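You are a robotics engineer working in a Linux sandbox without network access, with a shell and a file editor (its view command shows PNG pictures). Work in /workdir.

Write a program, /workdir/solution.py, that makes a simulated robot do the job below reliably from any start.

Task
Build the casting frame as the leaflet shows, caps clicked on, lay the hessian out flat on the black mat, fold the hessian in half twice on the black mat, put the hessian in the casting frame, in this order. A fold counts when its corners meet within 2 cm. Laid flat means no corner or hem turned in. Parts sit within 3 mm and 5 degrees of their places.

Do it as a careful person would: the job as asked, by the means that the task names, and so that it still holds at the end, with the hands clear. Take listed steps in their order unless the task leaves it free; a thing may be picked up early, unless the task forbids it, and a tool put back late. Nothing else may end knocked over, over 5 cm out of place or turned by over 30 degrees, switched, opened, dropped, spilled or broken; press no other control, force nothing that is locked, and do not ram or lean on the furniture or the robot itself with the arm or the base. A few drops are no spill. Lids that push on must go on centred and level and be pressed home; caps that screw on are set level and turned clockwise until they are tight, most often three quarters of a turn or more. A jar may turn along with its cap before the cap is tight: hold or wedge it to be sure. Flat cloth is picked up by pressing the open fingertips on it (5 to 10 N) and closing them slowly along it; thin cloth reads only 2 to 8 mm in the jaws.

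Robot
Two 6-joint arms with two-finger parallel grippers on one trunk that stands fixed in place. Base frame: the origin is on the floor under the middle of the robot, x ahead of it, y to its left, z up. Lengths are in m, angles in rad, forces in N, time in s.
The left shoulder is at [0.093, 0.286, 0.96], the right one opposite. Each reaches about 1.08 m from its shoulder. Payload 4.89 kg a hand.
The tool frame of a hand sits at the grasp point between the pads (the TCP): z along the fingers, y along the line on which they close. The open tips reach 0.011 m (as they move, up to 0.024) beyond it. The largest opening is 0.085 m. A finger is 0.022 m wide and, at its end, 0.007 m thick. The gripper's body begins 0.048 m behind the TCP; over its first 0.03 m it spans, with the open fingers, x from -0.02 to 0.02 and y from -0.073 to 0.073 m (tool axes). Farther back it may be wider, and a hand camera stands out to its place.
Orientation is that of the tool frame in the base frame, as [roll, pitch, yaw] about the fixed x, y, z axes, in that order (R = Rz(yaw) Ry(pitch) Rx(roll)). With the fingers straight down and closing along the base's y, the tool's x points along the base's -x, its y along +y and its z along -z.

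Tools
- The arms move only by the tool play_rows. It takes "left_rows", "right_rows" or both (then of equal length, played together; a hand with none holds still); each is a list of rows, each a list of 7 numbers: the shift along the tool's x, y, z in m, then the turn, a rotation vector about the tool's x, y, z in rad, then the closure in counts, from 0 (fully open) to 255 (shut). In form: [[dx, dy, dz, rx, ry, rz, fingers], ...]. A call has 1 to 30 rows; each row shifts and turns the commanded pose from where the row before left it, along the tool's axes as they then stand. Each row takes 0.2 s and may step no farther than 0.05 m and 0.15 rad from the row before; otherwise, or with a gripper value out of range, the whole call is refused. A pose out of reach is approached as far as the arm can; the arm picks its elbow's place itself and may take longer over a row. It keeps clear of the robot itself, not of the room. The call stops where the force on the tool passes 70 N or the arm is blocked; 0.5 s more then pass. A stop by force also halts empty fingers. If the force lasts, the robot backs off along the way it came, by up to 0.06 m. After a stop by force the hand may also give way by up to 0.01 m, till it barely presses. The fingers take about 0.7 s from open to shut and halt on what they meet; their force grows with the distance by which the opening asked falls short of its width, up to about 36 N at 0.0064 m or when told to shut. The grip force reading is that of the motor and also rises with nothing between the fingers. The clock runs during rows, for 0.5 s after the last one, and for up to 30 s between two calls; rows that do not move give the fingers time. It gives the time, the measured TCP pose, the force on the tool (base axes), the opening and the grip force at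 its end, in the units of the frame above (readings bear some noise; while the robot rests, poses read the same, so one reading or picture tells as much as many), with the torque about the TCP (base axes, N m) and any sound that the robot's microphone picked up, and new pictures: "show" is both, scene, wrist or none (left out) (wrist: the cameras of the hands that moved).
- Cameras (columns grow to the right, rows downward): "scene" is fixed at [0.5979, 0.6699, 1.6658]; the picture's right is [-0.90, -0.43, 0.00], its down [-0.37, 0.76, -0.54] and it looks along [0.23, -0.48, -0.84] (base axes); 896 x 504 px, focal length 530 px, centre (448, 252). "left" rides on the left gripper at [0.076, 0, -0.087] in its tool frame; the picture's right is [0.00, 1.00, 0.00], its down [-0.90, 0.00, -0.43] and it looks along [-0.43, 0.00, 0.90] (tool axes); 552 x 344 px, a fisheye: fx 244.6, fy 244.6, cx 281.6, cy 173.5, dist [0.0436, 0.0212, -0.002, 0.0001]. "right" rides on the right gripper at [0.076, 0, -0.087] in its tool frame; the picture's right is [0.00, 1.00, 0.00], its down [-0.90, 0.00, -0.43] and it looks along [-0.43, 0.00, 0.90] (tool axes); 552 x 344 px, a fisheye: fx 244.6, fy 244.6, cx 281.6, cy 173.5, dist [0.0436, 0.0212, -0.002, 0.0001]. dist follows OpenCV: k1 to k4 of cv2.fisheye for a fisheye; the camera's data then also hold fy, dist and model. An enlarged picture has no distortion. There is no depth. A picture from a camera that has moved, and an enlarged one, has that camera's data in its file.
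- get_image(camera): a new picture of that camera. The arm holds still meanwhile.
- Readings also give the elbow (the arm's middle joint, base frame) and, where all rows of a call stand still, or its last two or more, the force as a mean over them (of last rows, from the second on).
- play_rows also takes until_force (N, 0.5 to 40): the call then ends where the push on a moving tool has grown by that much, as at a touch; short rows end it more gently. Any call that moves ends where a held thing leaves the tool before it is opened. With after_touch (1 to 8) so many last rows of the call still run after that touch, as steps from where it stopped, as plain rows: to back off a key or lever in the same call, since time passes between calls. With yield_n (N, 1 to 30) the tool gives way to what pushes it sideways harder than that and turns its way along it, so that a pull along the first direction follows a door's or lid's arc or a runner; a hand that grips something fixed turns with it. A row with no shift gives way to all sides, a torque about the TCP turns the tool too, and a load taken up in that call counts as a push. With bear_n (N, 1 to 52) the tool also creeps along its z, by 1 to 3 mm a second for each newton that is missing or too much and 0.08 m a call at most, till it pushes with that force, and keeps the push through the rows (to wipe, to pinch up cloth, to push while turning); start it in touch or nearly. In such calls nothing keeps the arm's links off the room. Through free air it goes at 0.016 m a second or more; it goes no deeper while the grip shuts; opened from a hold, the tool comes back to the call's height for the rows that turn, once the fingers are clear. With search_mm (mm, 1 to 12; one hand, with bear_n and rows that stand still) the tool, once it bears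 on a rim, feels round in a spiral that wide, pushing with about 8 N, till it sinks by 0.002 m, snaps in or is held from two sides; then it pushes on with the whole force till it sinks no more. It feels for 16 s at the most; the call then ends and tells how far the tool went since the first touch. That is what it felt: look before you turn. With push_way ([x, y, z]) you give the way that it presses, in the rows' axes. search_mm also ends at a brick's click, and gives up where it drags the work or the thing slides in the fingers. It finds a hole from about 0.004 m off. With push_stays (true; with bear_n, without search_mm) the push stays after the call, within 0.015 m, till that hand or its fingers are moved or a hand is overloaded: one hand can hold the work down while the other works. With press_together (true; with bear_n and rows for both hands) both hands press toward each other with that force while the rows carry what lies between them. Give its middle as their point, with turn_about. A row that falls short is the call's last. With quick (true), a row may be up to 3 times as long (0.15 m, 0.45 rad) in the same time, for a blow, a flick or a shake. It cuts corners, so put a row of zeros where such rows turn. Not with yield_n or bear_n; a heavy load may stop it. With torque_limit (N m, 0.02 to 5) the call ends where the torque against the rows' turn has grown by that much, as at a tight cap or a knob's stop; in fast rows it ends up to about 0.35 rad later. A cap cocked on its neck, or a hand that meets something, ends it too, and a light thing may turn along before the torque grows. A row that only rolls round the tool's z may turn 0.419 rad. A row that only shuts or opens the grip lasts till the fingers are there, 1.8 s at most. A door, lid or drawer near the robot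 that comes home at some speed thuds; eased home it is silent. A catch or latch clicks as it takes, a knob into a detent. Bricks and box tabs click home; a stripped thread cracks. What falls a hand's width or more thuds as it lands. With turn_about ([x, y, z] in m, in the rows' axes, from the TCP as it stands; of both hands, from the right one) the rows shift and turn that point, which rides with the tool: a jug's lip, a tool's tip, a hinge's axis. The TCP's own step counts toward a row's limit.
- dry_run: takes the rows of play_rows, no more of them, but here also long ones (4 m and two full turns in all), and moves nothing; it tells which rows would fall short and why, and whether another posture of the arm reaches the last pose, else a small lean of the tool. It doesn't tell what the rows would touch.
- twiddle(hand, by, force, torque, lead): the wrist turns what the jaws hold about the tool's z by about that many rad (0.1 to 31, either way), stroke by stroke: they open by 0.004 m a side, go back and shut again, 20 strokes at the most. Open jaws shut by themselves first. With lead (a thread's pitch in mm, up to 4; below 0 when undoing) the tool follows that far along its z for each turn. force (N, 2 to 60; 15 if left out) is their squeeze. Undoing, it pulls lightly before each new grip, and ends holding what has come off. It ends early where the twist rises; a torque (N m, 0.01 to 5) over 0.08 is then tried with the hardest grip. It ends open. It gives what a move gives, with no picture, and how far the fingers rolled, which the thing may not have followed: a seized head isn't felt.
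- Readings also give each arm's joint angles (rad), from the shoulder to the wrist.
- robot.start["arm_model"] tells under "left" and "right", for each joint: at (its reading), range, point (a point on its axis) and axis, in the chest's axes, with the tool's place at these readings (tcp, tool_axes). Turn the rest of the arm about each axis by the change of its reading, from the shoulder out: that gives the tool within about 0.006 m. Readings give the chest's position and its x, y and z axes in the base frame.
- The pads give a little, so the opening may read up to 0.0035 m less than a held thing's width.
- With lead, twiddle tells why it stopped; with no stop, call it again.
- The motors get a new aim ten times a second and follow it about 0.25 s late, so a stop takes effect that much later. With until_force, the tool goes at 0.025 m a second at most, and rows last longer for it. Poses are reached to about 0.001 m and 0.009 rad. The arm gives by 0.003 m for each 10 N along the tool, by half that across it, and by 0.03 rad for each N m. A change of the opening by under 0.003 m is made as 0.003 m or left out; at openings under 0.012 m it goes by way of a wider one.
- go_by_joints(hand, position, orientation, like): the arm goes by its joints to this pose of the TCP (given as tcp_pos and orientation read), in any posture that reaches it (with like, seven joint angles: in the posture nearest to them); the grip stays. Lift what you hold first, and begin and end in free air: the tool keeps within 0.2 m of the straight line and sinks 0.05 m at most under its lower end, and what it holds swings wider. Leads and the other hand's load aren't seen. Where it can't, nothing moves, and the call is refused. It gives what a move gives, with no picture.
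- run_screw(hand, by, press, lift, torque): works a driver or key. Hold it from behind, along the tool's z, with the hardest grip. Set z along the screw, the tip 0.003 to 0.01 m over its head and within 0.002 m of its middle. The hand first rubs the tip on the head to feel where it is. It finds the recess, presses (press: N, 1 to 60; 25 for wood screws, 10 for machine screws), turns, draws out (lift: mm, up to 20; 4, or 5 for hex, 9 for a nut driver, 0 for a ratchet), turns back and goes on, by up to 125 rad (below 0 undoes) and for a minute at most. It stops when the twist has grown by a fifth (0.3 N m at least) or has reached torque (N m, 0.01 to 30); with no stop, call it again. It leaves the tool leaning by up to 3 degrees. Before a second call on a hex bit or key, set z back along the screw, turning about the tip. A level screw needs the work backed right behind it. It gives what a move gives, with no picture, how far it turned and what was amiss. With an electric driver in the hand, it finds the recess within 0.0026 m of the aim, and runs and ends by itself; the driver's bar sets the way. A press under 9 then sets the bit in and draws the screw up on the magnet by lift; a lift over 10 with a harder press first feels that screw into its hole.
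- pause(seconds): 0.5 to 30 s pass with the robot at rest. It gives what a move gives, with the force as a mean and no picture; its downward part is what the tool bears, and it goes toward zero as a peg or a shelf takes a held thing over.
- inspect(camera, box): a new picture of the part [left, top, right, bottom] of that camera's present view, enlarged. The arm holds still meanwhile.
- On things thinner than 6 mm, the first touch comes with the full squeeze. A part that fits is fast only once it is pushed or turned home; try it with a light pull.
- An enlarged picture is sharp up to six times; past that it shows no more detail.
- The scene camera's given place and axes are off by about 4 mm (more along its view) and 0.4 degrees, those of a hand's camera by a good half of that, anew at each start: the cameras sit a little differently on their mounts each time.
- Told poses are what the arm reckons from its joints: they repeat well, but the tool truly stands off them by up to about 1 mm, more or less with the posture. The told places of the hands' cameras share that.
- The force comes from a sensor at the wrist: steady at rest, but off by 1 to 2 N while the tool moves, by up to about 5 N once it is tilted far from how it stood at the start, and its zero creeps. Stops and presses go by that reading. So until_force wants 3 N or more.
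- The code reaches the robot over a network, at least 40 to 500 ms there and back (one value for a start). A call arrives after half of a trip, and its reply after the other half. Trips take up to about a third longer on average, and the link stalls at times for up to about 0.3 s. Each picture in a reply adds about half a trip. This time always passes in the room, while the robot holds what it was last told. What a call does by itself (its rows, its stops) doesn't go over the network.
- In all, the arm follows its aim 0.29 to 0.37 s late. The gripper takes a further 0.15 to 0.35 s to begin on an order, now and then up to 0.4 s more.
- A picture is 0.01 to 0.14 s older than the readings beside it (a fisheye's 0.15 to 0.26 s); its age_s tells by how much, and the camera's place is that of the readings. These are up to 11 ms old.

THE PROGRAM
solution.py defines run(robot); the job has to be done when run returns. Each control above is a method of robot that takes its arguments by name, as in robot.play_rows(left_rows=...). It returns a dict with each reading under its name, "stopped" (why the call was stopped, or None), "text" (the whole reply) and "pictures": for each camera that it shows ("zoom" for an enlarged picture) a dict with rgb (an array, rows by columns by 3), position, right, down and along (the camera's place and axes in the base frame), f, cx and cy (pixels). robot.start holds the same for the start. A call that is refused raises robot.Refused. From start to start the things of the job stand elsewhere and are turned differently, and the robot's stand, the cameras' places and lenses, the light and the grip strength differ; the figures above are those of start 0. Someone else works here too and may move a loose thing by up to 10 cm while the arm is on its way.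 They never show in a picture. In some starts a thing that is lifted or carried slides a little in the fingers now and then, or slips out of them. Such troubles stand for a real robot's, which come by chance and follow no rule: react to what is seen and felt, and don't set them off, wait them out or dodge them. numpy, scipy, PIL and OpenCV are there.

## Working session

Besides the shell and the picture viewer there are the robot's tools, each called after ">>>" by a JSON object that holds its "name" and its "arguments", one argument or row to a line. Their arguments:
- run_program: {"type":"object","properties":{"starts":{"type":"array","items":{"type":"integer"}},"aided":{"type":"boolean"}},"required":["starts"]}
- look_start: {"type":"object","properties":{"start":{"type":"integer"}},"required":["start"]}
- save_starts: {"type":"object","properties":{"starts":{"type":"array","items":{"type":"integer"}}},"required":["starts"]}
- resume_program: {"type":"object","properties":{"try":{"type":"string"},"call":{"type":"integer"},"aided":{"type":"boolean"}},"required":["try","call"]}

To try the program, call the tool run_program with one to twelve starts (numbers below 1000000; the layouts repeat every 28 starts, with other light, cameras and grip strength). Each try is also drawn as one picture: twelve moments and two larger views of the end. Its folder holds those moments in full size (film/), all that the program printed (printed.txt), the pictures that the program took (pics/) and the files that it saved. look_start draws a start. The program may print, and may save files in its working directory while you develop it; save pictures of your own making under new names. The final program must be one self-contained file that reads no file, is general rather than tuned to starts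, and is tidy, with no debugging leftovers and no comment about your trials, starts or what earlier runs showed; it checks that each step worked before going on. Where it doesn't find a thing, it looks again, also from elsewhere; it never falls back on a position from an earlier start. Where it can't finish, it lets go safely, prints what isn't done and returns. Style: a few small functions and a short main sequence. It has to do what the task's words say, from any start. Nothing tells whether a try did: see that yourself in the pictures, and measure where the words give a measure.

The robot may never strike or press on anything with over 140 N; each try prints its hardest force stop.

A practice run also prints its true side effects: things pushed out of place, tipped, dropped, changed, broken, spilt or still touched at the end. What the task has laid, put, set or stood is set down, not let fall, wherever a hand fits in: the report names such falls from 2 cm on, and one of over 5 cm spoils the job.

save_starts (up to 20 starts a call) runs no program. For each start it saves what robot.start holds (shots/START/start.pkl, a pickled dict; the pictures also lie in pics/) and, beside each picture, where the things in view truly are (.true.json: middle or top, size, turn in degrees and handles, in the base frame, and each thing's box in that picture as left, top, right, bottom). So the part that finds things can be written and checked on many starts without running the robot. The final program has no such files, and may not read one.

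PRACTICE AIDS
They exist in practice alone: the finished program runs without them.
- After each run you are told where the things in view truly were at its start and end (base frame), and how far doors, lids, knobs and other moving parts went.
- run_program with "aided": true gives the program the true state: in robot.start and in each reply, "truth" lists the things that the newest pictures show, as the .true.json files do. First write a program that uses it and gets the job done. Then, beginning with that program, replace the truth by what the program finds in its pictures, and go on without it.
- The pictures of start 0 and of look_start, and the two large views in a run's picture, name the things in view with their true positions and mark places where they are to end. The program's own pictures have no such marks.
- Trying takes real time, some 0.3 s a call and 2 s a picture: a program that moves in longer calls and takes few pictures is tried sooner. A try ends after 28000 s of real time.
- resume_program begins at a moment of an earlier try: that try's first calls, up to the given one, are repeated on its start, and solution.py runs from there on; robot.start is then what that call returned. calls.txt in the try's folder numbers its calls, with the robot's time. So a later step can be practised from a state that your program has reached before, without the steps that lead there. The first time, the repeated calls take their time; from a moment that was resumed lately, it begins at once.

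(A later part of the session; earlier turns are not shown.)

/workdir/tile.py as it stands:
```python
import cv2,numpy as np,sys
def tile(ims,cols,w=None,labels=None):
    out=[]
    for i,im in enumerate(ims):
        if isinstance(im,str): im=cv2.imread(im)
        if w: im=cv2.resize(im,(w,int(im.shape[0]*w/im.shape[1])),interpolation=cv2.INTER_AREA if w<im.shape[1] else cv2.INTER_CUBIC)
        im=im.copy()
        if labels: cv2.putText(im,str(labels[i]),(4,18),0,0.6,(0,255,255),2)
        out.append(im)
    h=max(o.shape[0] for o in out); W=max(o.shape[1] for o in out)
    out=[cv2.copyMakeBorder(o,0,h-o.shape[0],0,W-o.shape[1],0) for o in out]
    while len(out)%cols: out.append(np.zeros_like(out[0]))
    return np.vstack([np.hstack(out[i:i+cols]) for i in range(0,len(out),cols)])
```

View /workdir/v/s0.jpg

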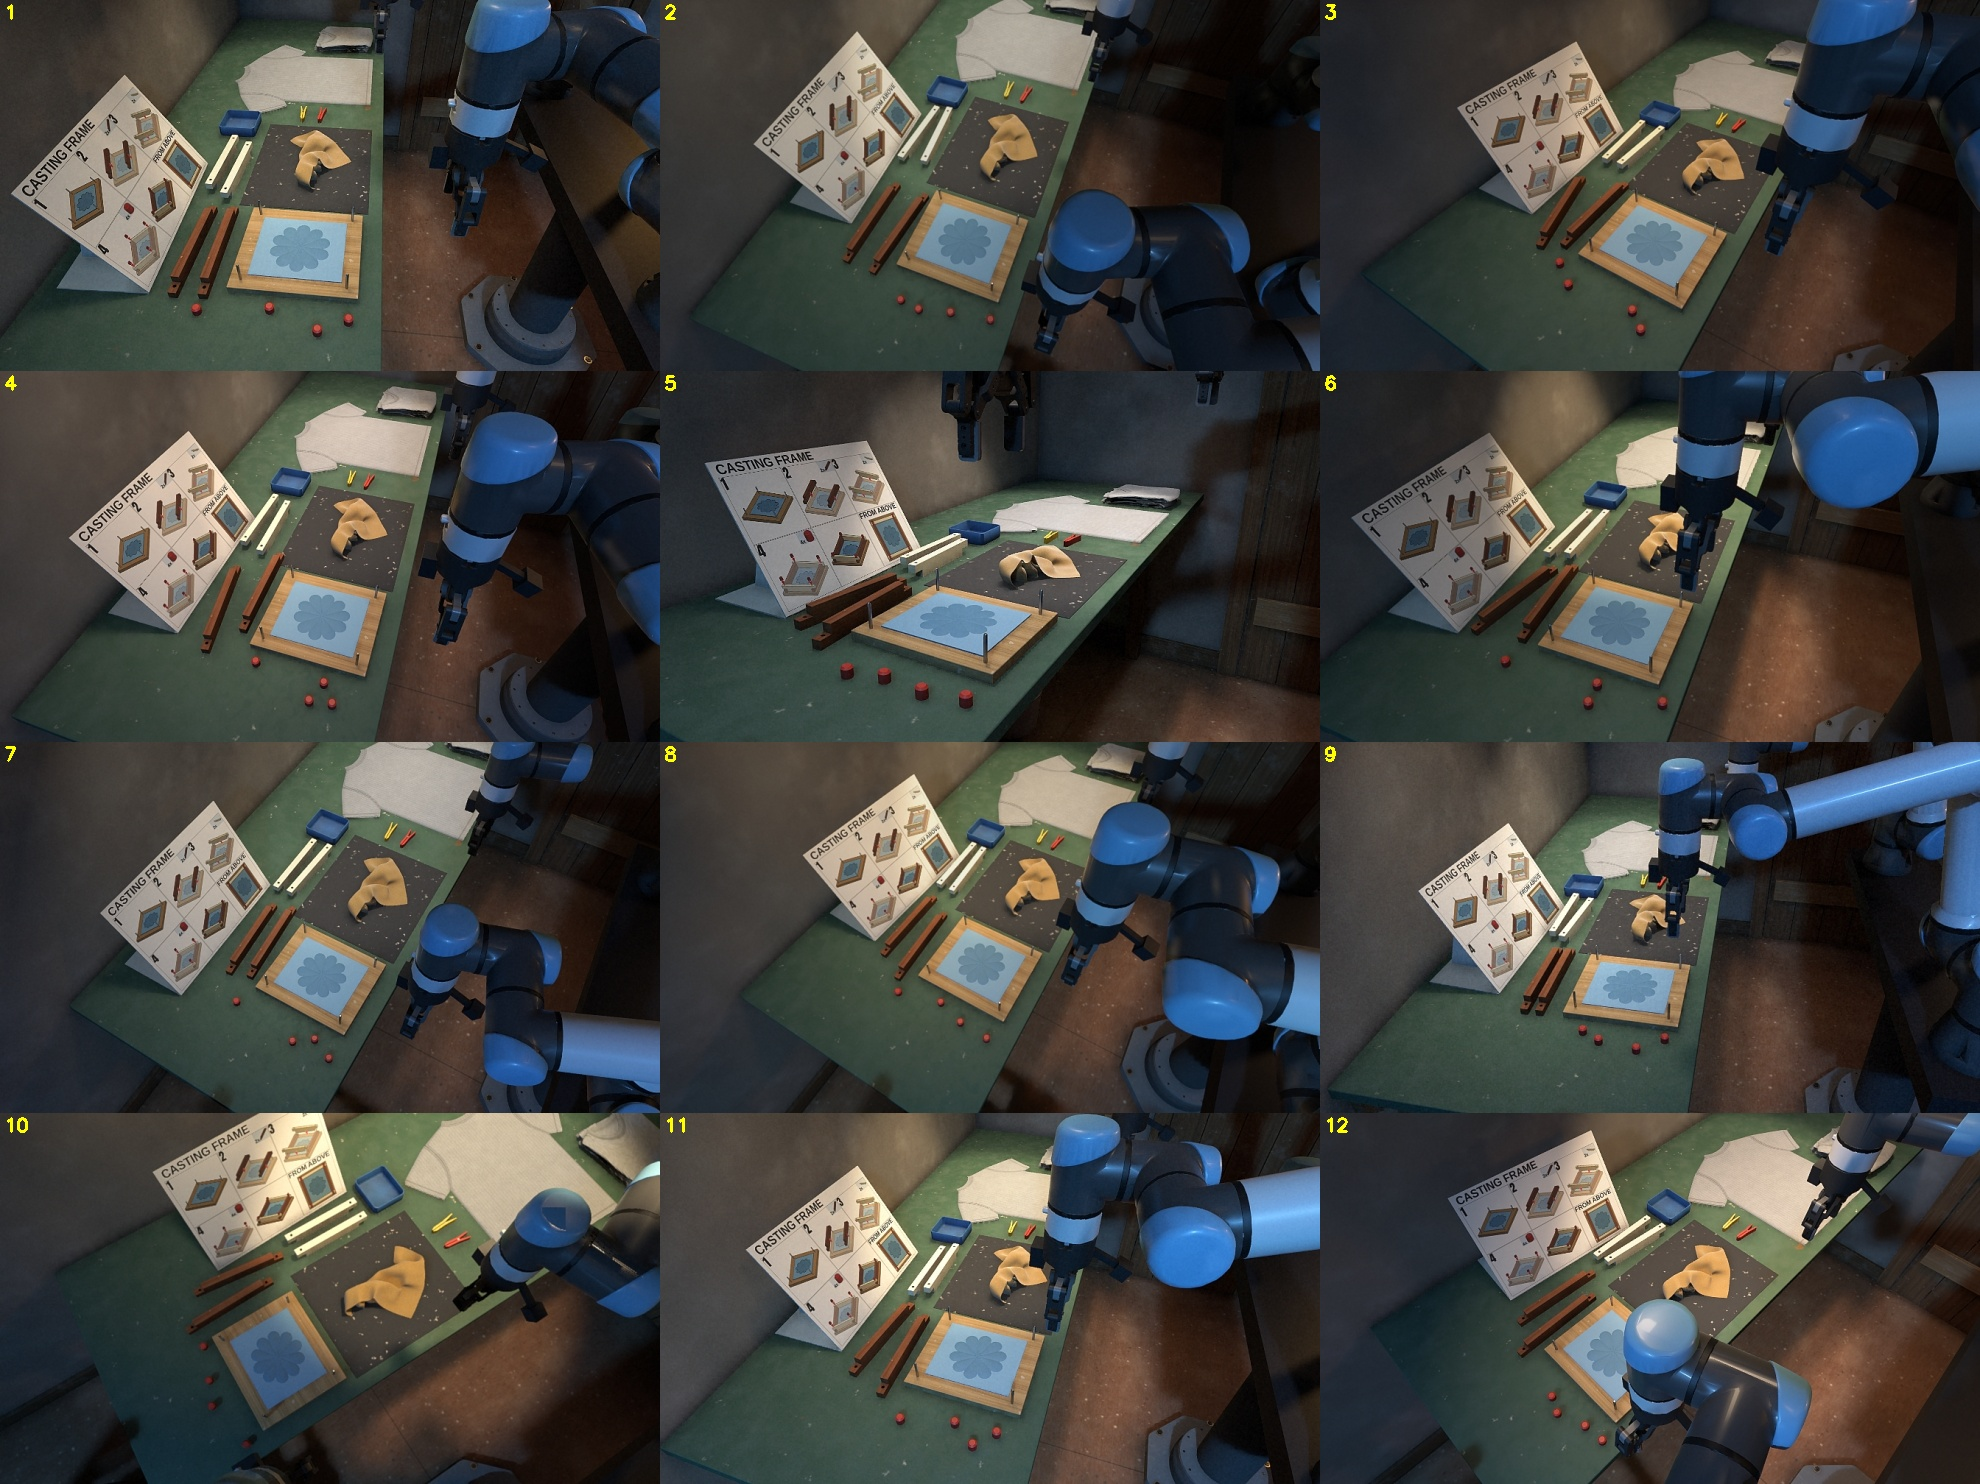

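```bash
cd /workdir; python3 - <<'E'
import json,pickle,collections,numpy as np
A=collections.defaultdict(list)
for i in range(40):
    T={}
    for c in ['scene','left','right']:
        for t in json.load(open(f'/workdir/shots/{i}/pics/000_{c}.true.json'))['things']:
            T[(t['name'],tuple(t.get('centre',t.get('top'))))]=t
    for (n,c),t in sorted(T.items()):
        A[n].append(list(c)+[t.get('yaw',0),t.get('tilt',0)])
        if n=='hessian' and i%4==0: print(i,t['own_corners'],t['lies_open'],t['top_z'])
for n,a in A.items():
    a=np.array(a); print(n,len(a),a.min(0),a.max(0))
print(sorted(np.array(A['long fence'])[:,3]))
print(sorted(np.array(A['short fence'])[:,3]))
E
```

```text
0 [[0.764, 0.093, 0.743], [0.796, -0.004, 0.743], [0.867, -0.114, 0.743], [0.679, -0.031, 0.743]] 0.35 0.798
4 [[0.764, 0.093, 0.743], [0.796, -0.004, 0.743], [0.867, -0.114, 0.743], [0.679, -0.031, 0.743]] 0.35 0.798
8 [[0.764, 0.093, 0.743], [0.796, -0.004, 0.743], [0.867, -0.114, 0.743], [0.679, -0.031, 0.743]] 0.35 0.798
12 [[0.764, 0.093, 0.743], [0.796, -0.004, 0.743], [0.867, -0.114, 0.743], [0.679, -0.031, 0.743]] 0.35 0.798
16 [[0.764, 0.093, 0.743], [0.796, -0.004, 0.743], [0.867, -0.114, 0.743], [0.679, -0.031, 0.743]] 0.35 0.798
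20 [[0.764, 0.093, 0.743], [0.796, -0.004, 0.743], [0.867, -0.114, 0.743], [0.679, -0.031, 0.743]] 0.35 0.798
24 [[0.764, 0.093, 0.743], [0.796, -0.004, 0.743], [0.867, -0.114, 0.743], [0.679, -0.031, 0.743]] 0.35 0.798
28 [[0.764, 0.093, 0.743], [0.796, -0.004, 0.743], [0.867, -0.114, 0.743], [0.679, -0.031, 0.743]] 0.35 0.798
32 [[0.764, 0.093, 0.743], [0.796, -0.004, 0.743], [0.867, -0.114, 0.743], [0.679, -0.031, 0.743]] 0.35 0.798
36 [[0.764, 0.093, 0.743], [0.796, -0.004, 0.743], [0.867, -0.114, 0.743], [0.679, -0.031, 0.743]] 0.35 0.798
black mat 40 [ 7.85e-01 -1.50e-02  7.42e-01 -9.00e+01  0.00e+00] [ 7.85e-01 -1.50e-02  7.42e-01 -9.00e+01  0.00e+00]
casting frame 40 [  0.77    0.305   0.761 -90.      0.   ] [  0.77    0.305   0.761 -90.      0.   ]
hessian 40 [ 0.782 -0.016  0.759  0.     0.   ] [ 0.782 -0.016  0.759  0.     0.   ]
long fence 80 [   0.928    0.266    0.758 -103.       0.   ] [  1.039   0.347   0.759 -75.      1.   ]
pin cap 160 [  0.62    0.444   0.749 -36.      0.   ] [ 0.963  0.508  0.749 38.     0.   ]
red peg 32 [  0.79   -0.26    0.748 -95.      0.   ] [  0.79   -0.26    0.748 -95.      0.   ]
short fence 80 [ 9.75e-01  6.00e-03  7.58e-01 -9.80e+01  0.00e+00] [ 1.049e+00  7.000e-02  7.580e-01 -8.500e+01  0.000e+00]
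yellow peg 13 [  0.85   -0.26    0.748 -86.      0.   ] [  0.85   -0.26    0.748 -86.      0.   ]
[np.float64(-103.0), np.float64(-103.0), np.float64(-100.0), np.float64(-97.0), np.float64(-97.0), np.float64(-96.0), np.float64(-96.0), np.float64(-96.0), np.float64(-96.0), np.float64(-96.0), np.float64(-96.0), np.float64(-95.0), np.float64(-94.0), np.float64(-94.0), np.float64(-94.0), np.float64(-93.0), np.float64(-93.0), np.float64(-93.0), np.float64(-93.0), np.float64(-93.0), np.float64(-93.0), np.float64(-92.0), np.float64(-92.0), np.float64(-92.0), np.float64(-92.0), np.float64(-91.0), np.float64(-91.0), np.float64(-91.0), np.float64(-91.0), np.float64(-91.0), np.float64(-91.0), np.float64(-91.0), np.float64(-91.0), np.float64(-91.0), np.float64(-90.0), np.float64(-90.0), np.float64(-90.0), np.float64(-90.0), np.float64(-90.0), np.float64(-90.0), np.float64(-90.0), np.float64(-90.0), np.float64(-89.0), np.float64(-89.0), np.float64(-89.0), np.float64(-89.0), np.float64(-89.0), np.float64(-89.0), np.float64(-89.0), np.float64(-89.0), np.float64(-88.0), np.float64(-88.0), np.float64(-88.0), np.float64(-88.0), np.float64(-88.0), np.float64(-88.0), np.float64(-88.0), np.float64(-88.0), np.float64(-88.0), np.float64(-87.0), np.float64(-87.0), np.float64(-87.0), np.float64(-86.0), np.float64(-86.0), np.float64(-86.0), np.float64(-86.0), np.float64(-86.0), np.float64(-86.0), np.float64(-85.0), np.float64(-85.0), np.float64(-85.0), np.float64(-85.0), np.float64(-85.0), np.float64(-84.0), np.float64(-80.0), np.float64(-80.0), np.float64(-80.0), np.float64(-77.0), np.float64(-75.0), np.float64(-75.0)]
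[np.float64(-98.0), np.float64(-97.0), np.float64(-95.0), np.float64(-95.0), np.float64(-95.0), np.float64(-94.0), np.float64(-94.0), np.float64(-94.0), np.float64(-93.0), np.float64(-93.0), np.float64(-93.0), np.float64(-93.0), np.float64(-93.0), np.float64(-92.0), np.float64(-92.0), np.float64(-92.0), np.float64(-92.0), np.float64(-92.0), np.float64(-92.0), np.float64(-92.0), np.float64(-92.0), np.float64(-92.0), np.float64(-92.0), np.float64(-92.0), np.float64(-92.0), np.float64(-91.0), np.float64(-91.0), np.float64(-91.0), np.float64(-91.0), np.float64(-91.0), np.float64(-91.0), np.float64(-91.0), np.float64(-91.0), np.float64(-90.0), np.float64(-90.0), np.float64(-90.0), np.float64(-90.0), np.float64(-90.0), np.float64(-90.0), np.float64(-90.0), np.float64(-90.0), np.float64(-90.0), np.float64(-90.0), np.float64(-90.0), np.float64(-90.0), np.float64(-90.0), np.float64(-90.0), np.float64(-90.0), np.float64(-90.0), np.float64(-90.0), np.float64(-90.0), np.float64(-90.0), np.float64(-90.0), np.float64(-90.0), np.float64(-90.0), np.float64(-90.0), np.float64(-90.0), np.float64(-90.0), np.float64(-89.0), np.float64(-89.0), np.float64(-89.0), np.float64(-89.0), np.float64(-89.0), np.float64(-89.0), np.float64(-89.0), np.float64(-89.0), np.float64(-89.0), np.float64(-88.0), np.float64(-88.0), np.float64(-88.0), np.float64(-88.0), np.float64(-88.0), np.float64(-88.0), np.float64(-88.0), np.float64(-88.0), np.float64(-88.0), np.float64(-88.0), np.float64(-86.0), np.float64(-86.0), np.float64(-85.0)]
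```

```bash
cd /workdir; cat > kin.py <<'E'
import numpy as np,pickle
from scipy.spatial.transform import Rotation as Ro
from scipy.optimize import least_squares
S=pickle.load(open('/workdir/shots/0/start.pkl','rb'))
def fk(side,q,pts=False):
    m=S['arm_model'][side]
    p=np.array(m['tcp']);R=np.array(m['tool_axes']).T
    P=[np.array(x) for x in m['point']]
    for j in range(6,-1,-1):
        a=np.array(m['axis'][j]); 
        if not a.any(): continue
        Q=Ro.from_rotvec(a/np.linalg.norm(a)*(q[j]-m['at'][j])).as_matrix(); c=np.array(m['point'][j])
        p=c+Q@(p-c);R=Q@R
        for k in range(j+1,7): P[k]=c+Q@(P[k]-c)
    o=np.array([0,0,0.96])
    return (p+o,R,np.array(P)+o) if pts else (p+o,R)
def ik(side,p,R,q0=None):
    m=S['arm_model'][side]; idx=[0,1,3,4,5,6]
    q=np.array(m['at'] if q0 is None else q0,float); rg=np.array(m['range'])[idx]
    def f(x):
        q[idx]=x; a,B=fk(side,q)
        return np.r_[a-p,0.3*Ro.from_matrix(B@R.T).as_rotvec()]
    r=least_squares(f,np.clip(q[idx],rg[:,0]+1e-4,rg[:,1]-1e-4),bounds=(rg[:,0],rg[:,1]))
    f(r.x); return q.copy(),np.linalg.norm(r.fun)
def ori(yaw=0,tilt=0,az=0):
    R=Ro.from_euler('z',yaw,degrees=True).as_matrix()@np.diag([-1,1,-1.])
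    ax=np.array([np.sin(np.radians(az)),-np.cos(np.radians(az)),0])
    return Ro.from_rotvec(ax*np.radians(tilt)).as_matrix()@R
E
python3 - <<'E'
from kin import *
np.set_printoptions(precision=2,suppress=True)
for side,p in [('left',(0.94,0.3)),('left',(1.0,0.3)),('left',(1.04,0.3)),('left',(0.98,0.05)),('left',(0.995,0.01)),('left',(1.045,0.02)),('left',(1.045,0.1)),('right',(1.045,-0.05)),('right',(0.99,0.02)),('left',(0.9,0.)),('left',(0.9,-0.1)),('right',(0.9,0.1)),('right',(0.9,-0.1)),('right',(0.8,0.15)),('left',(0.8,-0.15))]:
    o=''
    for az in (0,-20 if side=='left' else 20,-45 if side=='left' else 45):
      for t in range(0,80,3):
        q,e=ik(side,np.r_[p,0.765],ori(90,t,az))
        if e<3e-4 and q[3]>0.12: o+=f' az{az}: tilt {t}';break
      else: o+=f' az{az}: none'
    print(side,p,o,q)
E
```

```text
left (0.94, 0.3)  az0: tilt 0 az-20: tilt 0 az-45: tilt 0 [-0.02  1.22  0.    0.61  1.83  1.57  1.55]
left (1.0, 0.3)  az0: tilt 6 az-20: tilt 6 az-45: tilt 9 [-0.04  1.4   0.    0.27  1.78  1.46  1.53]
left (1.04, 0.3)  az0: tilt 18 az-20: tilt 18 az-45: tilt 21 [-0.08  1.48  0.    0.18  1.9   1.29  1.52]
left (0.98, 0.05)  az0: tilt 21 az-20: tilt 18 az-45: tilt 21 [0.2  1.42 0.   0.31 2.04 1.37 1.8 ]
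left (0.995, 0.01)  az0: tilt 30 az-20: tilt 27 az-45: tilt 30 [0.22 1.48 0.   0.26 2.2  1.3  1.85]
left (1.045, 0.02)  az0: none az-20: tilt 48 az-45: none [0.12 1.83 0.   0.03 3.14 0.95 2.17]
left (1.045, 0.1)  az0: tilt 36 az-20: tilt 33 az-45: tilt 36 [0.1  1.57 0.   0.12 2.21 1.19 1.77]
right (1.045, -0.05)  az0: tilt 48 az20: tilt 39 az45: tilt 45 [ 0.13  1.61  0.    0.13  2.42  1.13 -1.28]
right (0.99, 0.02)  az0: tilt 36 az20: tilt 30 az45: tilt 33 [ 0.24  1.49  0.    0.27  2.27  1.29 -1.25]
left (0.9, 0.0)  az0: tilt 6 az-20: tilt 6 az-45: tilt 6 [0.31 1.37 0.   0.32 1.79 1.52 1.88]
left (0.9, -0.1)  az0: tilt 21 az-20: tilt 18 az-45: tilt 18 [0.39 1.43 0.   0.27 1.99 1.45 1.98]
right (0.9, 0.1)  az0: tilt 21 az20: tilt 18 az45: tilt 18 [ 0.39  1.43  0.    0.27  1.99  1.45 -1.16]
right (0.9, -0.1)  az0: tilt 0 az20: tilt 0 az45: tilt 0 [ 0.21  1.26  0.    0.51  1.78  1.57 -1.36]
right (0.8, 0.15)  az0: tilt 3 az20: tilt 3 az45: tilt 3 [ 0.51  1.42  0.    0.2   1.68  1.56 -1.06]
left (0.8, -0.15)  az0: tilt 3 az-20: tilt 3 az-45: tilt 3 [0.51 1.42 0.   0.2  1.67 1.56 2.08]
```

```bash
cd /workdir; cat > lib.py <<'E'
import numpy as np, cv2, pickle, os
from scipy.spatial.transform import Rotation as Ro
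np.set_printoptions(precision=4,suppress=True,linewidth=200)
def ori(yaw=0,tilt=0,az=0):
    R=Ro.from_euler('z',yaw,degrees=True).as_matrix()@np.diag([-1,1,-1.])
    ax=np.array([np.sin(np.radians(az)),-np.cos(np.radians(az)),0])
    return Ro.from_rotvec(ax*np.radians(tilt)).as_matrix()@R
class Bot:
    def __init__(s,robot):
        s.r=robot; s.last=robot.start; s.grip={h:(0 if robot.start[h+'_grip_width']>0.08 else 255) for h in('left','right')}; s.n=0; s.saved=[]
    def pose(s,h):
        return np.array(s.last[h+'_tcp_pos']),Ro.from_euler('xyz',s.last[h+'_orientation']).as_matrix()
    def rows(s,h,way,step=0.04,turn=0.13,n=None):
        p,R=s.pose(h); out=[]; g=s.grip[h]
        for w in way:
            P=p if w[0] is None else np.array(w[0],float); Q=R if w[1] is None else w[1]
            if len(w)>2: g=w[2]
            rv=Ro.from_matrix(R.T@Q).as_rotvec()
            k=n or max(1,int(np.ceil(max(np.linalg.norm(P-p)/step,np.linalg.norm(rv)/turn))))
            d=(P-p)/k
            for i in range(k):
                out.append([*map(float,R.T@d),*map(float,rv/k),g]); R=R@Ro.from_rotvec(rv/k).as_matrix()
            p=P
        s.grip[h]=g
        return out
    def play(s,**kw):
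        rows={k:kw.pop(k) for k in list(kw) if k.endswith('_rows')}
        n=max(map(len,rows.values()))
        for k,v in rows.items(): v+= [[0,0,0,0,0,0,v[-1][6]]]*(n-len(v))
        for i in range(0,n,30):
            s.last=s.r.play_rows(**{k:v[i:i+30] for k,v in rows.items()},**kw)
            if s.last['stopped']: print('   stopped:',s.last['stopped']); break
        return s.last
    def go(s,h,*way,step=0.04,turn=0.13,**kw):
        return s.play(**{h+'_rows':s.rows(h,way,step,turn)},**kw)
    def set_grip(s,h,g,n=1,**kw):
        s.grip[h]=g
        return s.play(**{h+'_rows':[[0,0,0,0,0,0,g]]*n},**kw)
    def st(s,h,tag=''):
        l=s.last; print(tag,'t',l['time_s'],h,l[h+'_tcp_pos'],l[h+'_orientation'],'F',l[h+'_force'],'T',l[h+'_ft_torque'],'w',l[h+'_grip_width'],l[h+'_gripper_force'])
    def save(s,name,rep,key):
        p=dict(rep['pictures'][key]); p['read']={k:v for k,v in s.last.items() if k not in('pictures','text','arm_model')}; p['truth']=rep.get('truth')
        pickle.dump(p,open(name+'.pkl','wb')); return p
    def pic(s,cam,name): return s.save(name,s.r.get_image(camera=cam),cam)
    def zoom(s,cam,box,name): return s.save(name,s.r.inspect(camera=cam,box=[int(b) for b in box]),'zoom')
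def project(c,P):
    d=np.asarray(P,float)-c['position']; x,y,z=d@c['right'],d@c['down'],d@c['along']
    if c.get('model')=='fisheye':
        r=np.hypot(x,y)+1e-12; t=np.arctan2(r,z); k=c['dist']; k=t*(1+k[0]*t**2+k[1]*t**4+k[2]*t**6+k[3]*t**8)/r
    else: k=1/z
    return np.stack([c['cx']+c['f']*k*x,c['cy']+c.get('fy',c['f'])*k*y],-1)
def rays(c,uv):
    uv=np.asarray(uv,float); x=(uv[...,0]-c['cx'])/c['f']; y=(uv[...,1]-c['cy'])/c.get('fy',c['f']); z=np.ones_like(x)
    if c.get('model')=='fisheye':
        r=np.hypot(x,y)+1e-12; t=r.copy(); k=c['dist']
        for _ in range(12): t=r/(1+k[0]*t**2+k[1]*t**4+k[2]*t**6+k[3]*t**8)
        x,y,z=x/r*np.sin(t),y/r*np.sin(t),np.cos(t)
    d=x[...,None]*c['right']+y[...,None]*c['down']+z[...,None]*c['along']
    return d/np.linalg.norm(d,axis=-1,keepdims=True)
def onplane(c,uv,z):
    d=rays(c,uv); return c['position']+d*((z-c['position'][2])/d[...,2])[...,None]
def ortho(c,x0,x1,y0,y1,z,res=0.001):
    X,Y=np.meshgrid(np.arange(x1,x0,-res),np.arange(y1,y0,-res),indexing='ij')
    uv=project(c,np.stack([X,Y,np.full_like(X,z)],-1)).astype(np.float32)
    return cv2.remap(c['rgb'],uv[...,0],uv[...,1],cv2.INTER_CUBIC)
E
cat > solution.py <<'E'
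import sys,os,time; sys.path.insert(0,'/workdir')
from lib import *
def run(robot):
    print(os.getcwd(),[a for a in dir(robot) if not a.startswith('_')])
    b=Bot(robot); t=time.time()
    b.go('left',((0.80,0.25,1.0),ori(0,25)))
    b.st('left'); print(b.last['text'],time.time()-t)
    p=b.pic('left','leaf'); print({k:v for k,v in p.items() if k not in('rgb','read')})
    uv=project(p,[1.13,0.22,0.87]); print(uv)
    z=b.zoom('left',[uv[0]-140,uv[1]-87,uv[0]+140,uv[1]+87],'leafz'); print({k:(v if k!='rgb' else v.shape) for k,v in z.items() if k not in('read',)})
    b.go('left',((0.78,0.305,0.95),ori(0,-15))); b.st('left')
    b.play(left_rows=[[0,0,0,0,0,0,0]]); b.st('left')
    b.play(left_rows=[[0,0,0,0,0,0,0]]); b.st('left')
    p=b.pic('left','base')
    b.go('left',((0.9,0.30,0.87),ori(0,0))); b.st('left')
    p=b.pic('left','long')
    b.go('left',((0.9,0.05,0.87),ori(0,10))); b.st('left')
    p=b.pic('left','short')
    b.go('left',((0.7,0.45,1.05),ori(0,0))); b.st('left')
    b.go('right',((0.78,-0.02,0.95),ori(0,-15))); b.st('right')
    p=b.pic('right','hes')
    z=b.zoom('right',[281-110,173-110,281+110,173+110],'hesz'); print({k:(v if k!='rgb' else v.shape) for k,v in z.items() if k not in('read',)})
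    print(time.time()-t)
E
```

```text
(no output)
```

>>> {"name": "run_program", "arguments": {
  "starts": [0],
  "aided": true
}}

```text
start 0: the program ran to its end; ended at 16 s after 15 calls; force stops 0; side effects: none; picture: runs/003_start0/film.png
truly, at the start (base frame, m): long fence middle [0.94, 0.295, 0.758], turned -88.0 degrees; short fence middle [0.992, 0.01, 0.758], turned -90.0 degrees; long fence middle [1.006, 0.27, 0.758], turned -85.0 degrees; short fence middle [1.041, 0.014, 0.758], turned -89.0 degrees; pin cap middle [0.69, 0.499, 0.749], turned 3.0 degrees; pin cap middle [0.764, 0.481, 0.749], turned -34.0 degrees; pin cap middle [0.719, 0.451, 0.749], turned 1.0 degrees; pin cap middle [0.882, 0.496, 0.749], turned -22.0 degrees; hessian middle [0.782, -0.016, 0.759], its own corners [[0.764, 0.093, 0.743], [0.796, -0.004, 0.743], [0.867, -0.114, 0.743], [0.679, -0.031, 0.743]], 35% lying open; black mat top [0.785, -0.015, 0.742], turned -90.0 degrees; casting frame top [0.77, 0.305, 0.761], turned -90.0 degrees; red peg middle [0.79, -0.26, 0.748], turned -95.0 degrees
truly, at the end (base frame, m): long fence middle [0.94, 0.295, 0.758], turned -88.0 degrees; short fence middle [0.992, 0.01, 0.758], turned -90.0 degrees; long fence middle [1.006, 0.27, 0.758], turned -85.0 degrees; short fence middle [1.041, 0.014, 0.758], turned -89.0 degrees; pin cap middle [0.69, 0.499, 0.749], turned 3.0 degrees; pin cap middle [0.764, 0.481, 0.749], turned -34.0 degrees; pin cap middle [0.719, 0.451, 0.749], turned 1.0 degrees; pin cap middle [0.882, 0.496, 0.749], turned -22.0 degrees; hessian middle [0.782, -0.016, 0.759], its own corners [[0.764, 0.093, 0.743], [0.796, -0.004, 0.743], [0.867, -0.114, 0.743], [0.679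, -0.031, 0.743]], 35% lying open; black mat top [0.785, -0.015, 0.742], turned -90.0 degrees; casting frame top [0.77, 0.305, 0.761], turned -90.0 degrees; red peg middle [0.79, -0.26, 0.748], turned -95.0 degrees; yellow peg middle [0.85, -0.26, 0.748], turned -86.0 degrees; blue tin middle [1.03, -0.17, 0.757], turned -90.0 degrees
, 0.009, 3.138] F [-0.2, -0.6, 0.0] T [0.08, -0.05, 0.0] w 0.0853 0.1
 t 15.6 right [0.7799, -0.0206, 0.9494] [-3.138, -0.26, 3.141] F [-0.7, -0.5, -0.4] T [0.04, -0.09, -0.05] w 0.0853 0.1
{'position': array([ 0.7288, -0.0197,  1.0532]), 'right': array([-0.0014,  1.    , -0.0047]), 'down': array([0.983 , 0.0022, 0.1837]), 'along': array([ 0.1837, -0.0044, -0.983 ]), 'f': 542.4, 'cx': 277.4, 'cy': 277.2, 'age_s': 0.192, 'rgb': (552, 552, 3), 'truth': [{'name': 'long fence', 'centre': [0.94, 0.295, 0.758], 'size': [0.248, 0.018, 0.036], 'yaw': -88.0, 'tilt': 0, 'foot_top_z': [0.74, 0.776]}, {'name': 'short fence', 'centre': [0.992, 0.01, 0.758], 'size': [0.218, 0.018, 0.036], 'yaw': -90.0, 'tilt': 0, 'foot_top_z': [0.74, 0.776]}, {'name': 'long fence', 'centre': [1.006, 0.27, 0.758], 'size': [0.248, 0.018, 0.036], 'yaw': -85.0, 'tilt': 0, 'foot_top_z': [0.74, 0.776]}, {'name': 'short fence', 'centre': [1.041, 0.014, 0.758], 'size': [0.218, 0.018, 0.036], 'yaw': -89.0, 'tilt': 0, 'foot_top_z': [0.74, 0.776]}, {'name': 'pin cap', 'centre': [0.69, 0.499, 0.749], 'size': [0.018, 0.018, 0.018], 'yaw': 3.0, 'tilt': 0, 'foot_top_z': [0.74, 0.758]}, {'name': 'pin cap', 'centre': [0.764, 0.481, 0.749], 'size': [0.018, 0.018, 0.018], 'yaw': -34.0, 'tilt': 0, 'foot_top_z': [0.74, 0.758]}, {'name': 'pin cap', 'centre': [0.719, 0.451, 0.749], 'size': [0.018, 0.018, 0.018], 'yaw': 1.0, 'tilt': 0, 'foot_top_z': [0.74, 0.758]}, {'name': 'pin cap', 'centre':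 [0.882, 0.496, 0.749], 'size': [0.018, 0.018, 0.018], 'yaw': -22.0, 'tilt': 0, 'foot_top_z': [0.74, 0.758]}, {'name': 'hessian', 'centre': [0.782, -0.016, 0.759], 'corners': [[0.804, 0.091, 0.768], [0.679, -0.031, 0.743], [0.784, -0.144, 0.762], [0.867, -0.114, 0.743]], 'top_z': 0.798, 'own_corners': [[0.764, 0.093, 0.743], [0.796, -0.004, 0.743], [0.867, -0.114, 0.743], [0.679, -0.031, 0.743]], 'lies_open': 0.35}, {'name': 'black mat', 'top': [0.785, -0.015, 0.742], 'size': [0.37, 0.32], 'yaw': -90.0}, {'name': 'casting frame', 'top': [0.77, 0.305, 0.761], 'size': [0.166, 0.196], 'yaw': -90.0}, {'name': 'red peg', 'centre': [0.79, -0.26, 0.748], 'size': [0.076, 0.02, 0.016], 'yaw': -95.0, 'tilt': 0, 'foot_top_z': [0.74, 0.756]}, {'name': 'yellow peg', 'centre': [0.85, -0.26, 0.748], 'size': [0.076, 0.02, 0.016], 'yaw': -86.0, 'tilt': 0, 'foot_top_z': [0.74, 0.756]}, {'name': 'blue tin', 'centre': [1.03, -0.17, 0.757], 'size': [0.1, 0.11, 0.035], 'yaw': -90.0, 'tilt': 0, 'foot_top_z': [0.74, 0.775]}]}
14.03378176689148
```

```bash
cd /workdir; ls; ls -R tries* | head -60
```

```text
__pycache__
kin.py
lib.py
pics
runs
shots
solution.py
start0
tile.py
vls: cannot access 'tries*': No such file or directory
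```

```bash
cd /workdir; ls -R runs | head -70; cut -c1-400 runs/003_start0/printed.txt; cut -c1-200 runs/003_start0/calls.txt
```

```text
runs:
003_start0

runs/003_start0:
base.pkl
calls.txt
film
film.png
hes.pkl
hesz.pkl
leaf.pkl
leafz.pkl
long.pkl
pics
printed.txt
short.pkl
solution.py

runs/003_start0/film:
00_0s.png
01_0s.png
02_5s.png
03_5s.png
04_5s.png
05_5s.png
06_13s.png
07_13s.png
08_13s.png
09_13s.png
10_16s.png
11_16s.png

runs/003_start0/pics:
000_left.json
000_left.png
000_right.json
000_right.png
000_scene.json
000_scene.png
002_left.json
002_left.png
003_zoom.json
003_zoom.png
008_left.json
008_left.png
010_left.json
010_left.png
012_left.json
012_left.png
016_right.json
016_right.png
017_zoom.json
017_zoom.png
/workdir/runs/003_start0 ['Refused', 'start']
 t 2.1 left [0.8001, 0.2502, 0.9999] [3.138, 0.431, -3.138] F [2.0, 0.5, 2.1] T [-0.08, 0.37, -0.04] w 0.0853 0.1
time_s: 2.1
left_tcp_pos: [0.8001, 0.2502, 0.9999]
left_orientation: [3.138, 0.431, -3.138]
left_force: [2.0, 0.5, 2.1]
left_ft_torque: [-0.08, 0.37, -0.04]
left_grip_width: 0.0853
left_gripper_force: 0.1
left_joint angles: [0.058, 0.483, 0.0, 1.501, 2.417, 1.599, 0.054]
left_elbow: [0.257, 0.402, 1.3359]
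right_tcp_pos: [0.5537, -0.089, 1.086]
right_orientation: [3.14, 0.002, -3.141]
right_force: [0.0, -0.3, 0.2]
right_ft_torque: [0.04, 0.0, 0.0]
right_grip_width: 0.0853
right_gripper_force: 0.1
right_joint angles: [0.363, 0.213, 0.0, 1.48, 1.695, 1.571, 0.365]
right_elbow: [0.1409, -0.3822, 1.3748]
left joints allow a turn about the tool's z of: [2.967, -2.967]
chest position: [0.0002, -0.0001, 0.9601]
chest axes: [[1.0, -0.0001, 0.0], [0.0001, 1.0, 0.0001], [0.0, -0.0001, 1.0]] 1.491328239440918
{'position': array([0.6959, 0.2501, 1.0468]), 'right': array([-0.0041,  1.    ,  0.0018]), 'down': array([0.6395, 0.0011, 0.7688]), 'along': array([ 0.7688,  0.0043, -0.6395]), 'f': 244.6, 'cx': 281.6, 'cy': 173.5, 'fy': 244.6, 'dist': array([ 0.0436,  0.0212, -0.002 ,  0.0001]), 'model': 'fisheye', 'age_s': 0.169, 'truth': [{'name': 'long fence', 'centre': [0.94, 0.295, 0.758], 'size': [0.248, 0.
[264.476 248.834]
{'position': array([0.6959, 0.2502, 1.0467]), 'right': array([-0.004 ,  1.    ,  0.0015]), 'down': array([0.639 , 0.0013, 0.7692]), 'along': array([ 0.7692,  0.004 , -0.639 ]), 'f': 375.5, 'cx': 318.4, 'cy': 123.5, 'age_s': 0.172, 'rgb': (552, 552, 3), 'truth': [{'name': 'long fence', 'centre': [0.94, 0.295, 0.758], 'size': [0.248, 0.018, 0.036], 'yaw': -88.0, 'tilt': 0, 'foot_top_z': [0.74, 0.776
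 t 4.2 left [0.7802, 0.3049, 0.95] [-3.135, -0.253, 3.129] F [-0.8, -1.3, -1.4] T [0.19, -0.08, -0.04] w 0.0853 0.1
 t 5.1 left [0.7801, 0.3052, 0.95] [-3.135, -0.255, 3.131] F [-1.1, -1.0, -1.3] T [0.15, -0.11, -0.03] w 0.0853 0.1
 t 6.1 left [0.7801, 0.3051, 0.95] [-3.135, -0.255, 3.131] F [-0.9, -1.0, -1.2] T [0.15, -0.08, -0.03] w 0.0853 0.0
 t 7.8 left [0.9004, 0.3002, 0.8692] [3.137, -0.003, -3.14] F [0.1, -0.8, -0.1] T [0.1, -0.01, 0.0] w 0.0853 0.0
 t 10.0 left [0.9004, 0.0502, 0.8712] [-3.14, 0.171, -3.135] F [0.6, 0.2, 0.8] T [-0.05, 0.11, -0.01] w 0.0853 0.0
 t 13.4 left [0.7008, 0.4513, 1.0488] [-3.136, 0.009, 3.138] F [-0.2, -0.6, 0.0] T [0.08, -0.05, 0.0] w 0.0853 0.1
 t 15.6 right [0.7799, -0.0206, 0.9494] [-3.138, -0.26, 3.141] F [-0.7, -0.5, -0.4] T [0.04, -0.09, -0.05] w 0.0853 0.1
{'position': array([ 0.7288, -0.0197,  1.0532]), 'right': array([-0.0014,  1.    , -0.0047]), 'down': array([0.983 , 0.0022, 0.1837]), 'along': array([ 0.1837, -0.0044, -0.983 ]), 'f': 542.4, 'cx': 277.4, 'cy': 277.2, 'age_s': 0.192, 'rgb': (552, 552, 3), 'truth': [{'name': 'long fence', 'centre': [0.94, 0.295, 0.758], 'size': [0.248, 0.018, 0.036], 'yaw': -88.0, 'tilt': 0, 'foot_top_z': [0.74, 0.
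14.03378176689148
1 2.1 s play_rows
2 2.2 s get_image
3 2.2 s inspect
4 4.2 s play_rows
5 5.1 s play_rows
6 6.1 s play_rows
7 6.1 s get_image
8 7.8 s play_rows
9 7.8 s get_image
10 10.0 s play_rows
11 10.0 s get_image
12 13.4 s play_rows
13 15.6 s play_rows
14 15.7 s get_image
15 15.7 s inspect
```

```bash
cd /workdir; python3 -c "
from tile import *
d='runs/003_start0/pics/'
cv2.imwrite('v/a.jpg',tile([cv2.imread(d+'002_left.png')[::-1,::-1],cv2.imread(d+'008_left.png'),cv2.imread(d+'010_left.png'),cv2.imread(d+'012_left.png')],2,900))
cv2.imwrite('v/b.jpg',tile([cv2.imread(d+'003_zoom.png')[::-1,::-1],cv2.imread(d+'017_zoom.png')],2,900))
"
```

```text
(no output)
```

View /workdir/v/a.jpg

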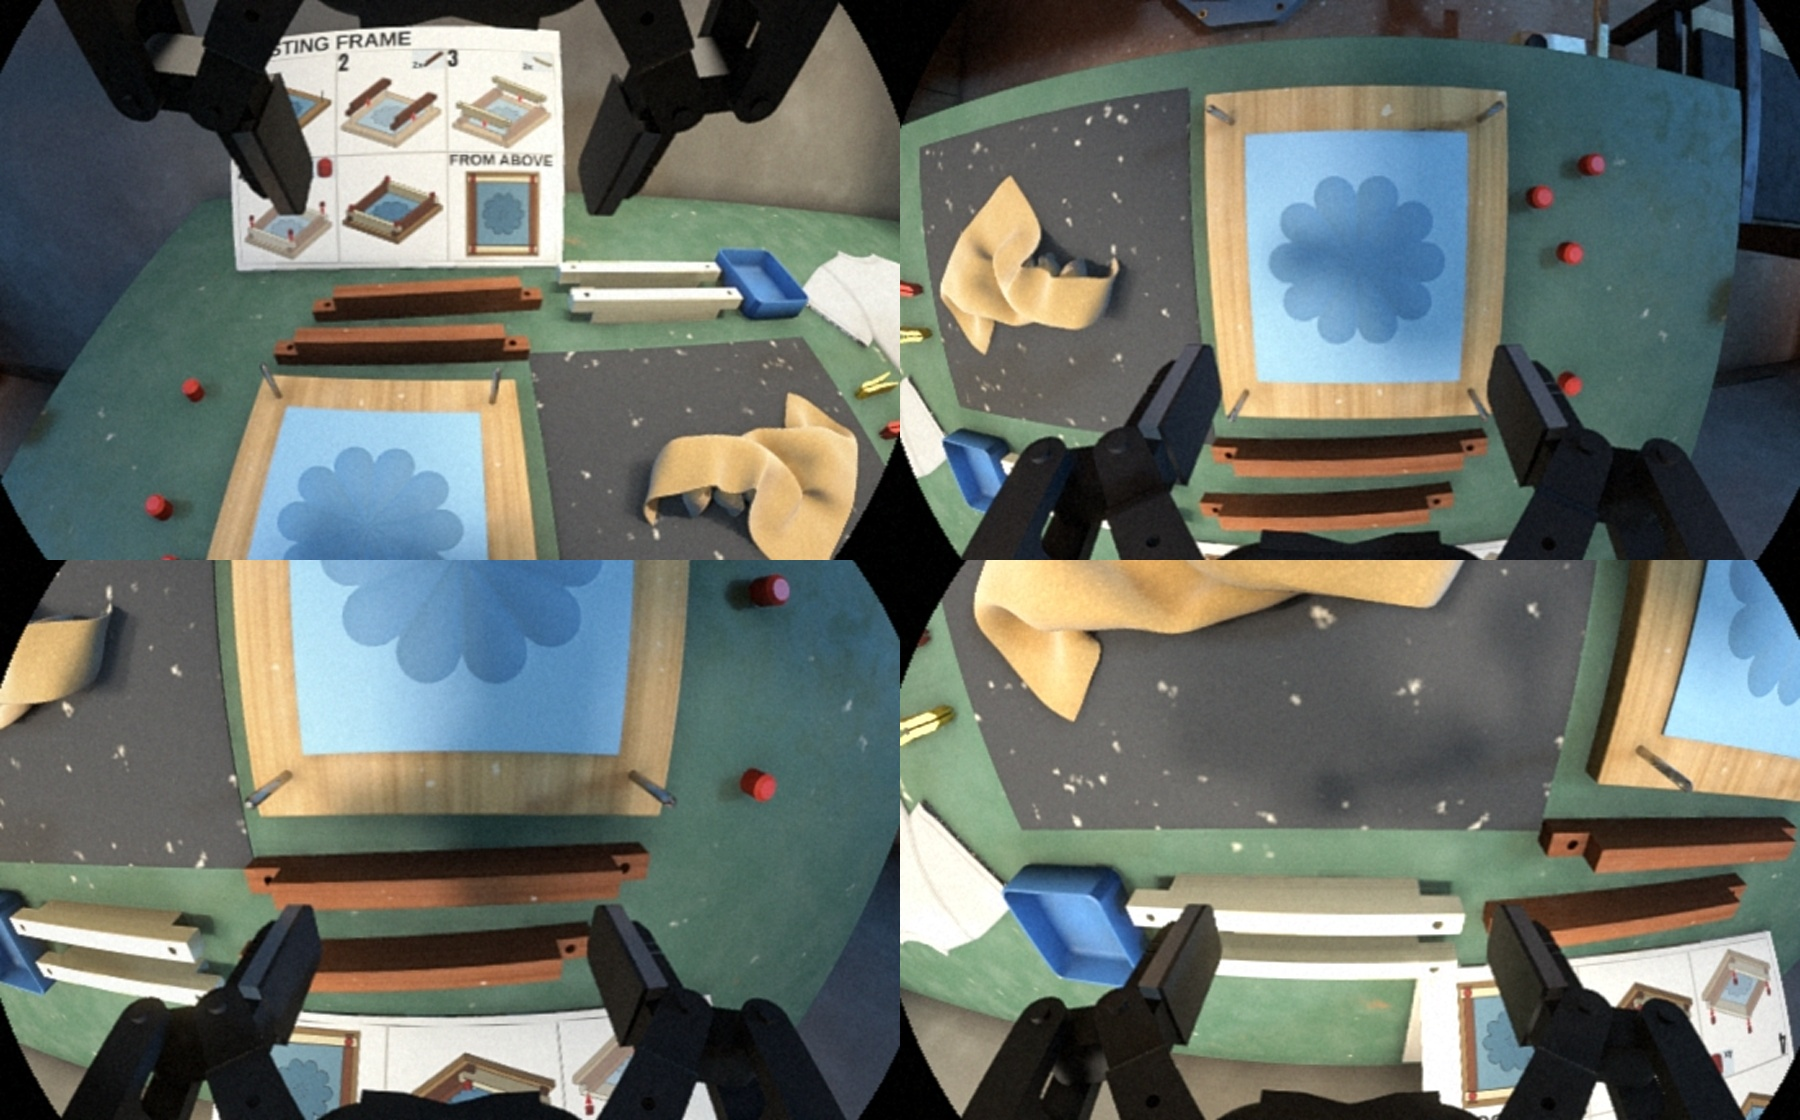

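View /workdir/v/b.jpg

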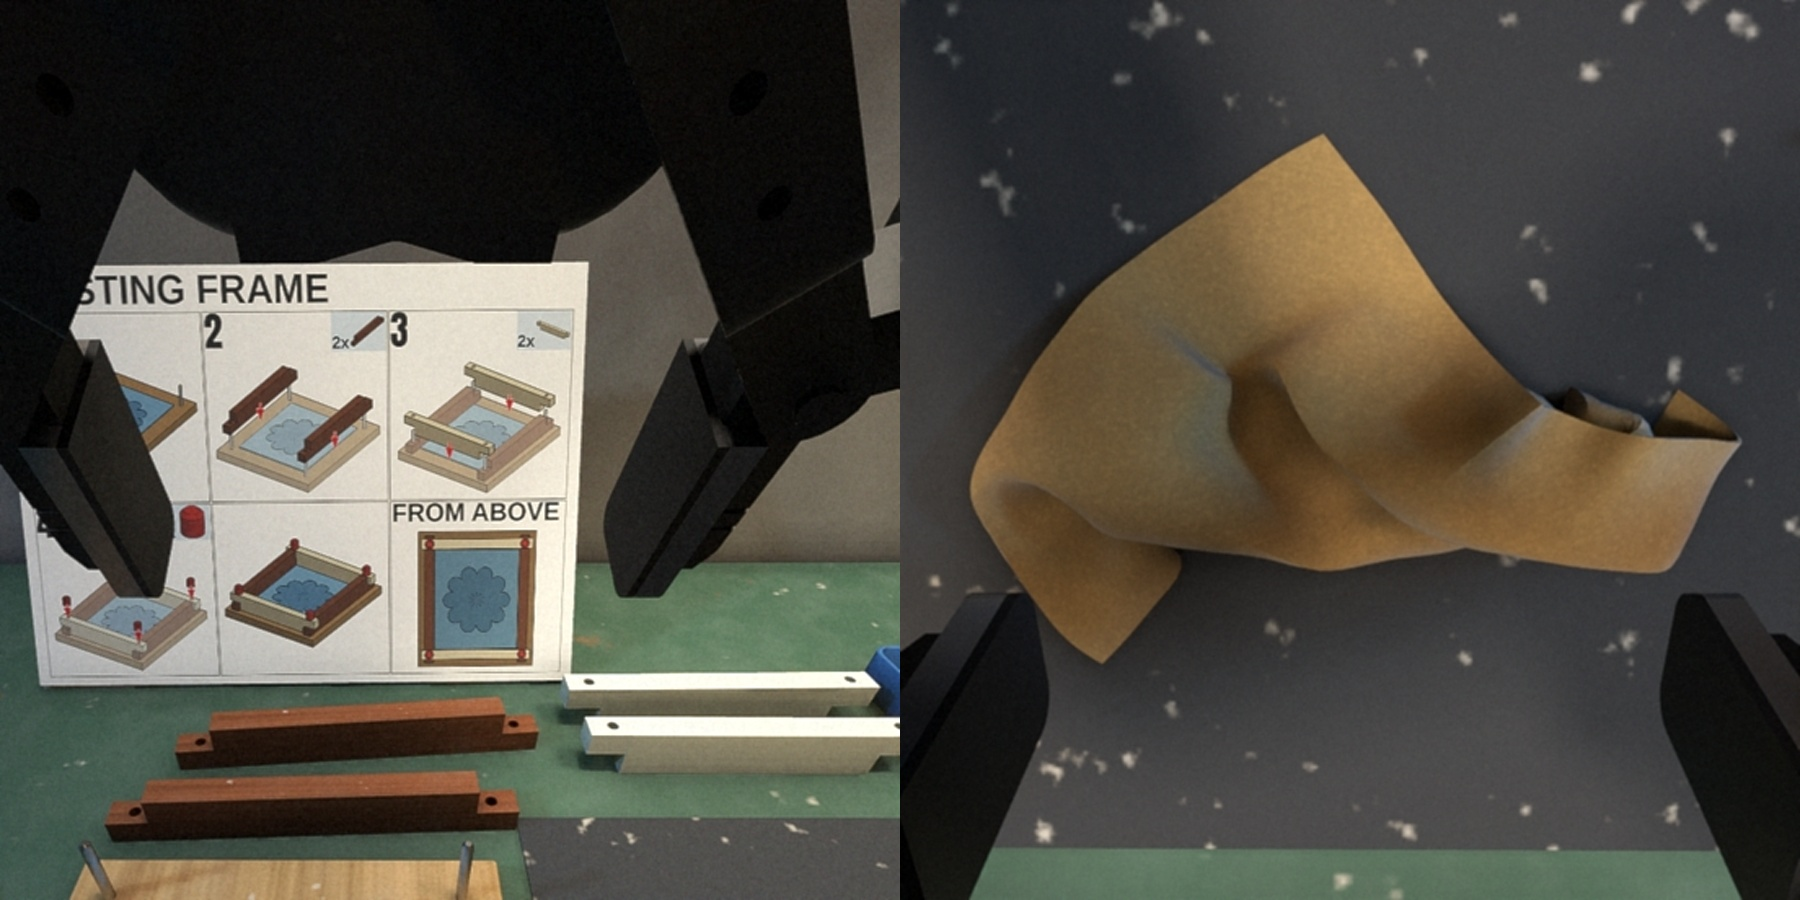

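```bash
cd /workdir; cat >> lib.py <<'E'
def hes(rep):
    for t in rep.get('truth') or []:
        if t['name']=='hessian': return t
def scene_zoom(b,name,P=(0.785,-0.015,0.78),r=110):
    c=b.scene if hasattr(b,'scene') else None
    if c is None: c=b.scene=b.r.start['pictures']['scene'] if 'scene' in b.r.start.get('pictures',{}) else b.r.get_image(camera='scene')['pictures']['scene']
    u,v=project(c,P); rep=b.r.inspect(camera='scene',box=[int(max(0,u-r*1.5)),int(max(0,v-r)),int(min(895,u+r*1.5)),int(min(503,v+r))])
    b.save(name,rep,'zoom'); h=hes(rep)
    if h: print('  ',name,h['own_corners'],h['lies_open'],h['top_z'])
    return h
E
cat > solution.py <<'E'
import sys,os,time; sys.path.insert(0,'/workdir')
from lib import *
def pinch(b,h,p,R,g0=140):
    b.go(h,((p[0],p[1],0.85),R,g0)); 
    b.go(h,((p[0],p[1],0.785),R,g0)); b.st(h,'above')
    b.go(h,((p[0],p[1],0.75),R),step=0.004,until_force=4); b.st(h,'touch'); 
    b.pic(h,h+'_touch')
    b.play(**{h+'_rows':[[0,0,0,0,0,0,g0]]*3+[[0,0,0,0,0,0,int(g)] for g in np.linspace(g0,255,16)]+[[0,0,0,0,0,0,255]]*2},bear_n=7); b.grip[h]=255; b.st(h,'shut'); print(b.last['text'][-300:])
    b.pic(h,h+'_shut')
def run(robot):
    b=Bot(robot); t=time.time()
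    for g in (60,120,180,210,230,255,0):
        b.set_grip('left',g,2); print(g,b.last['left_grip_width'],b.last['left_gripper_force'])
    print('real',time.time()-t)
    pinch(b,'right',(0.852,-0.110),ori(90))
    print('real',time.time()-t)
    b.go('right',((0.85,-0.13,0.80),None),step=0.015); b.st('right'); b.pic('right','right_up')
    scene_zoom(b,'z1')
    b.go('left',((0.65,0.1,0.95),ori(0)))
    pinch(b,'left',(0.695,-0.031),ori(-90))
    print('real',time.time()-t)
    b.go('left',((0.695,-0.01,0.80),None),step=0.015); b.st('left'); b.pic('left','left_up')
    scene_zoom(b,'z2')
    print('real',time.time()-t)
E
```

```text
(no output)
```

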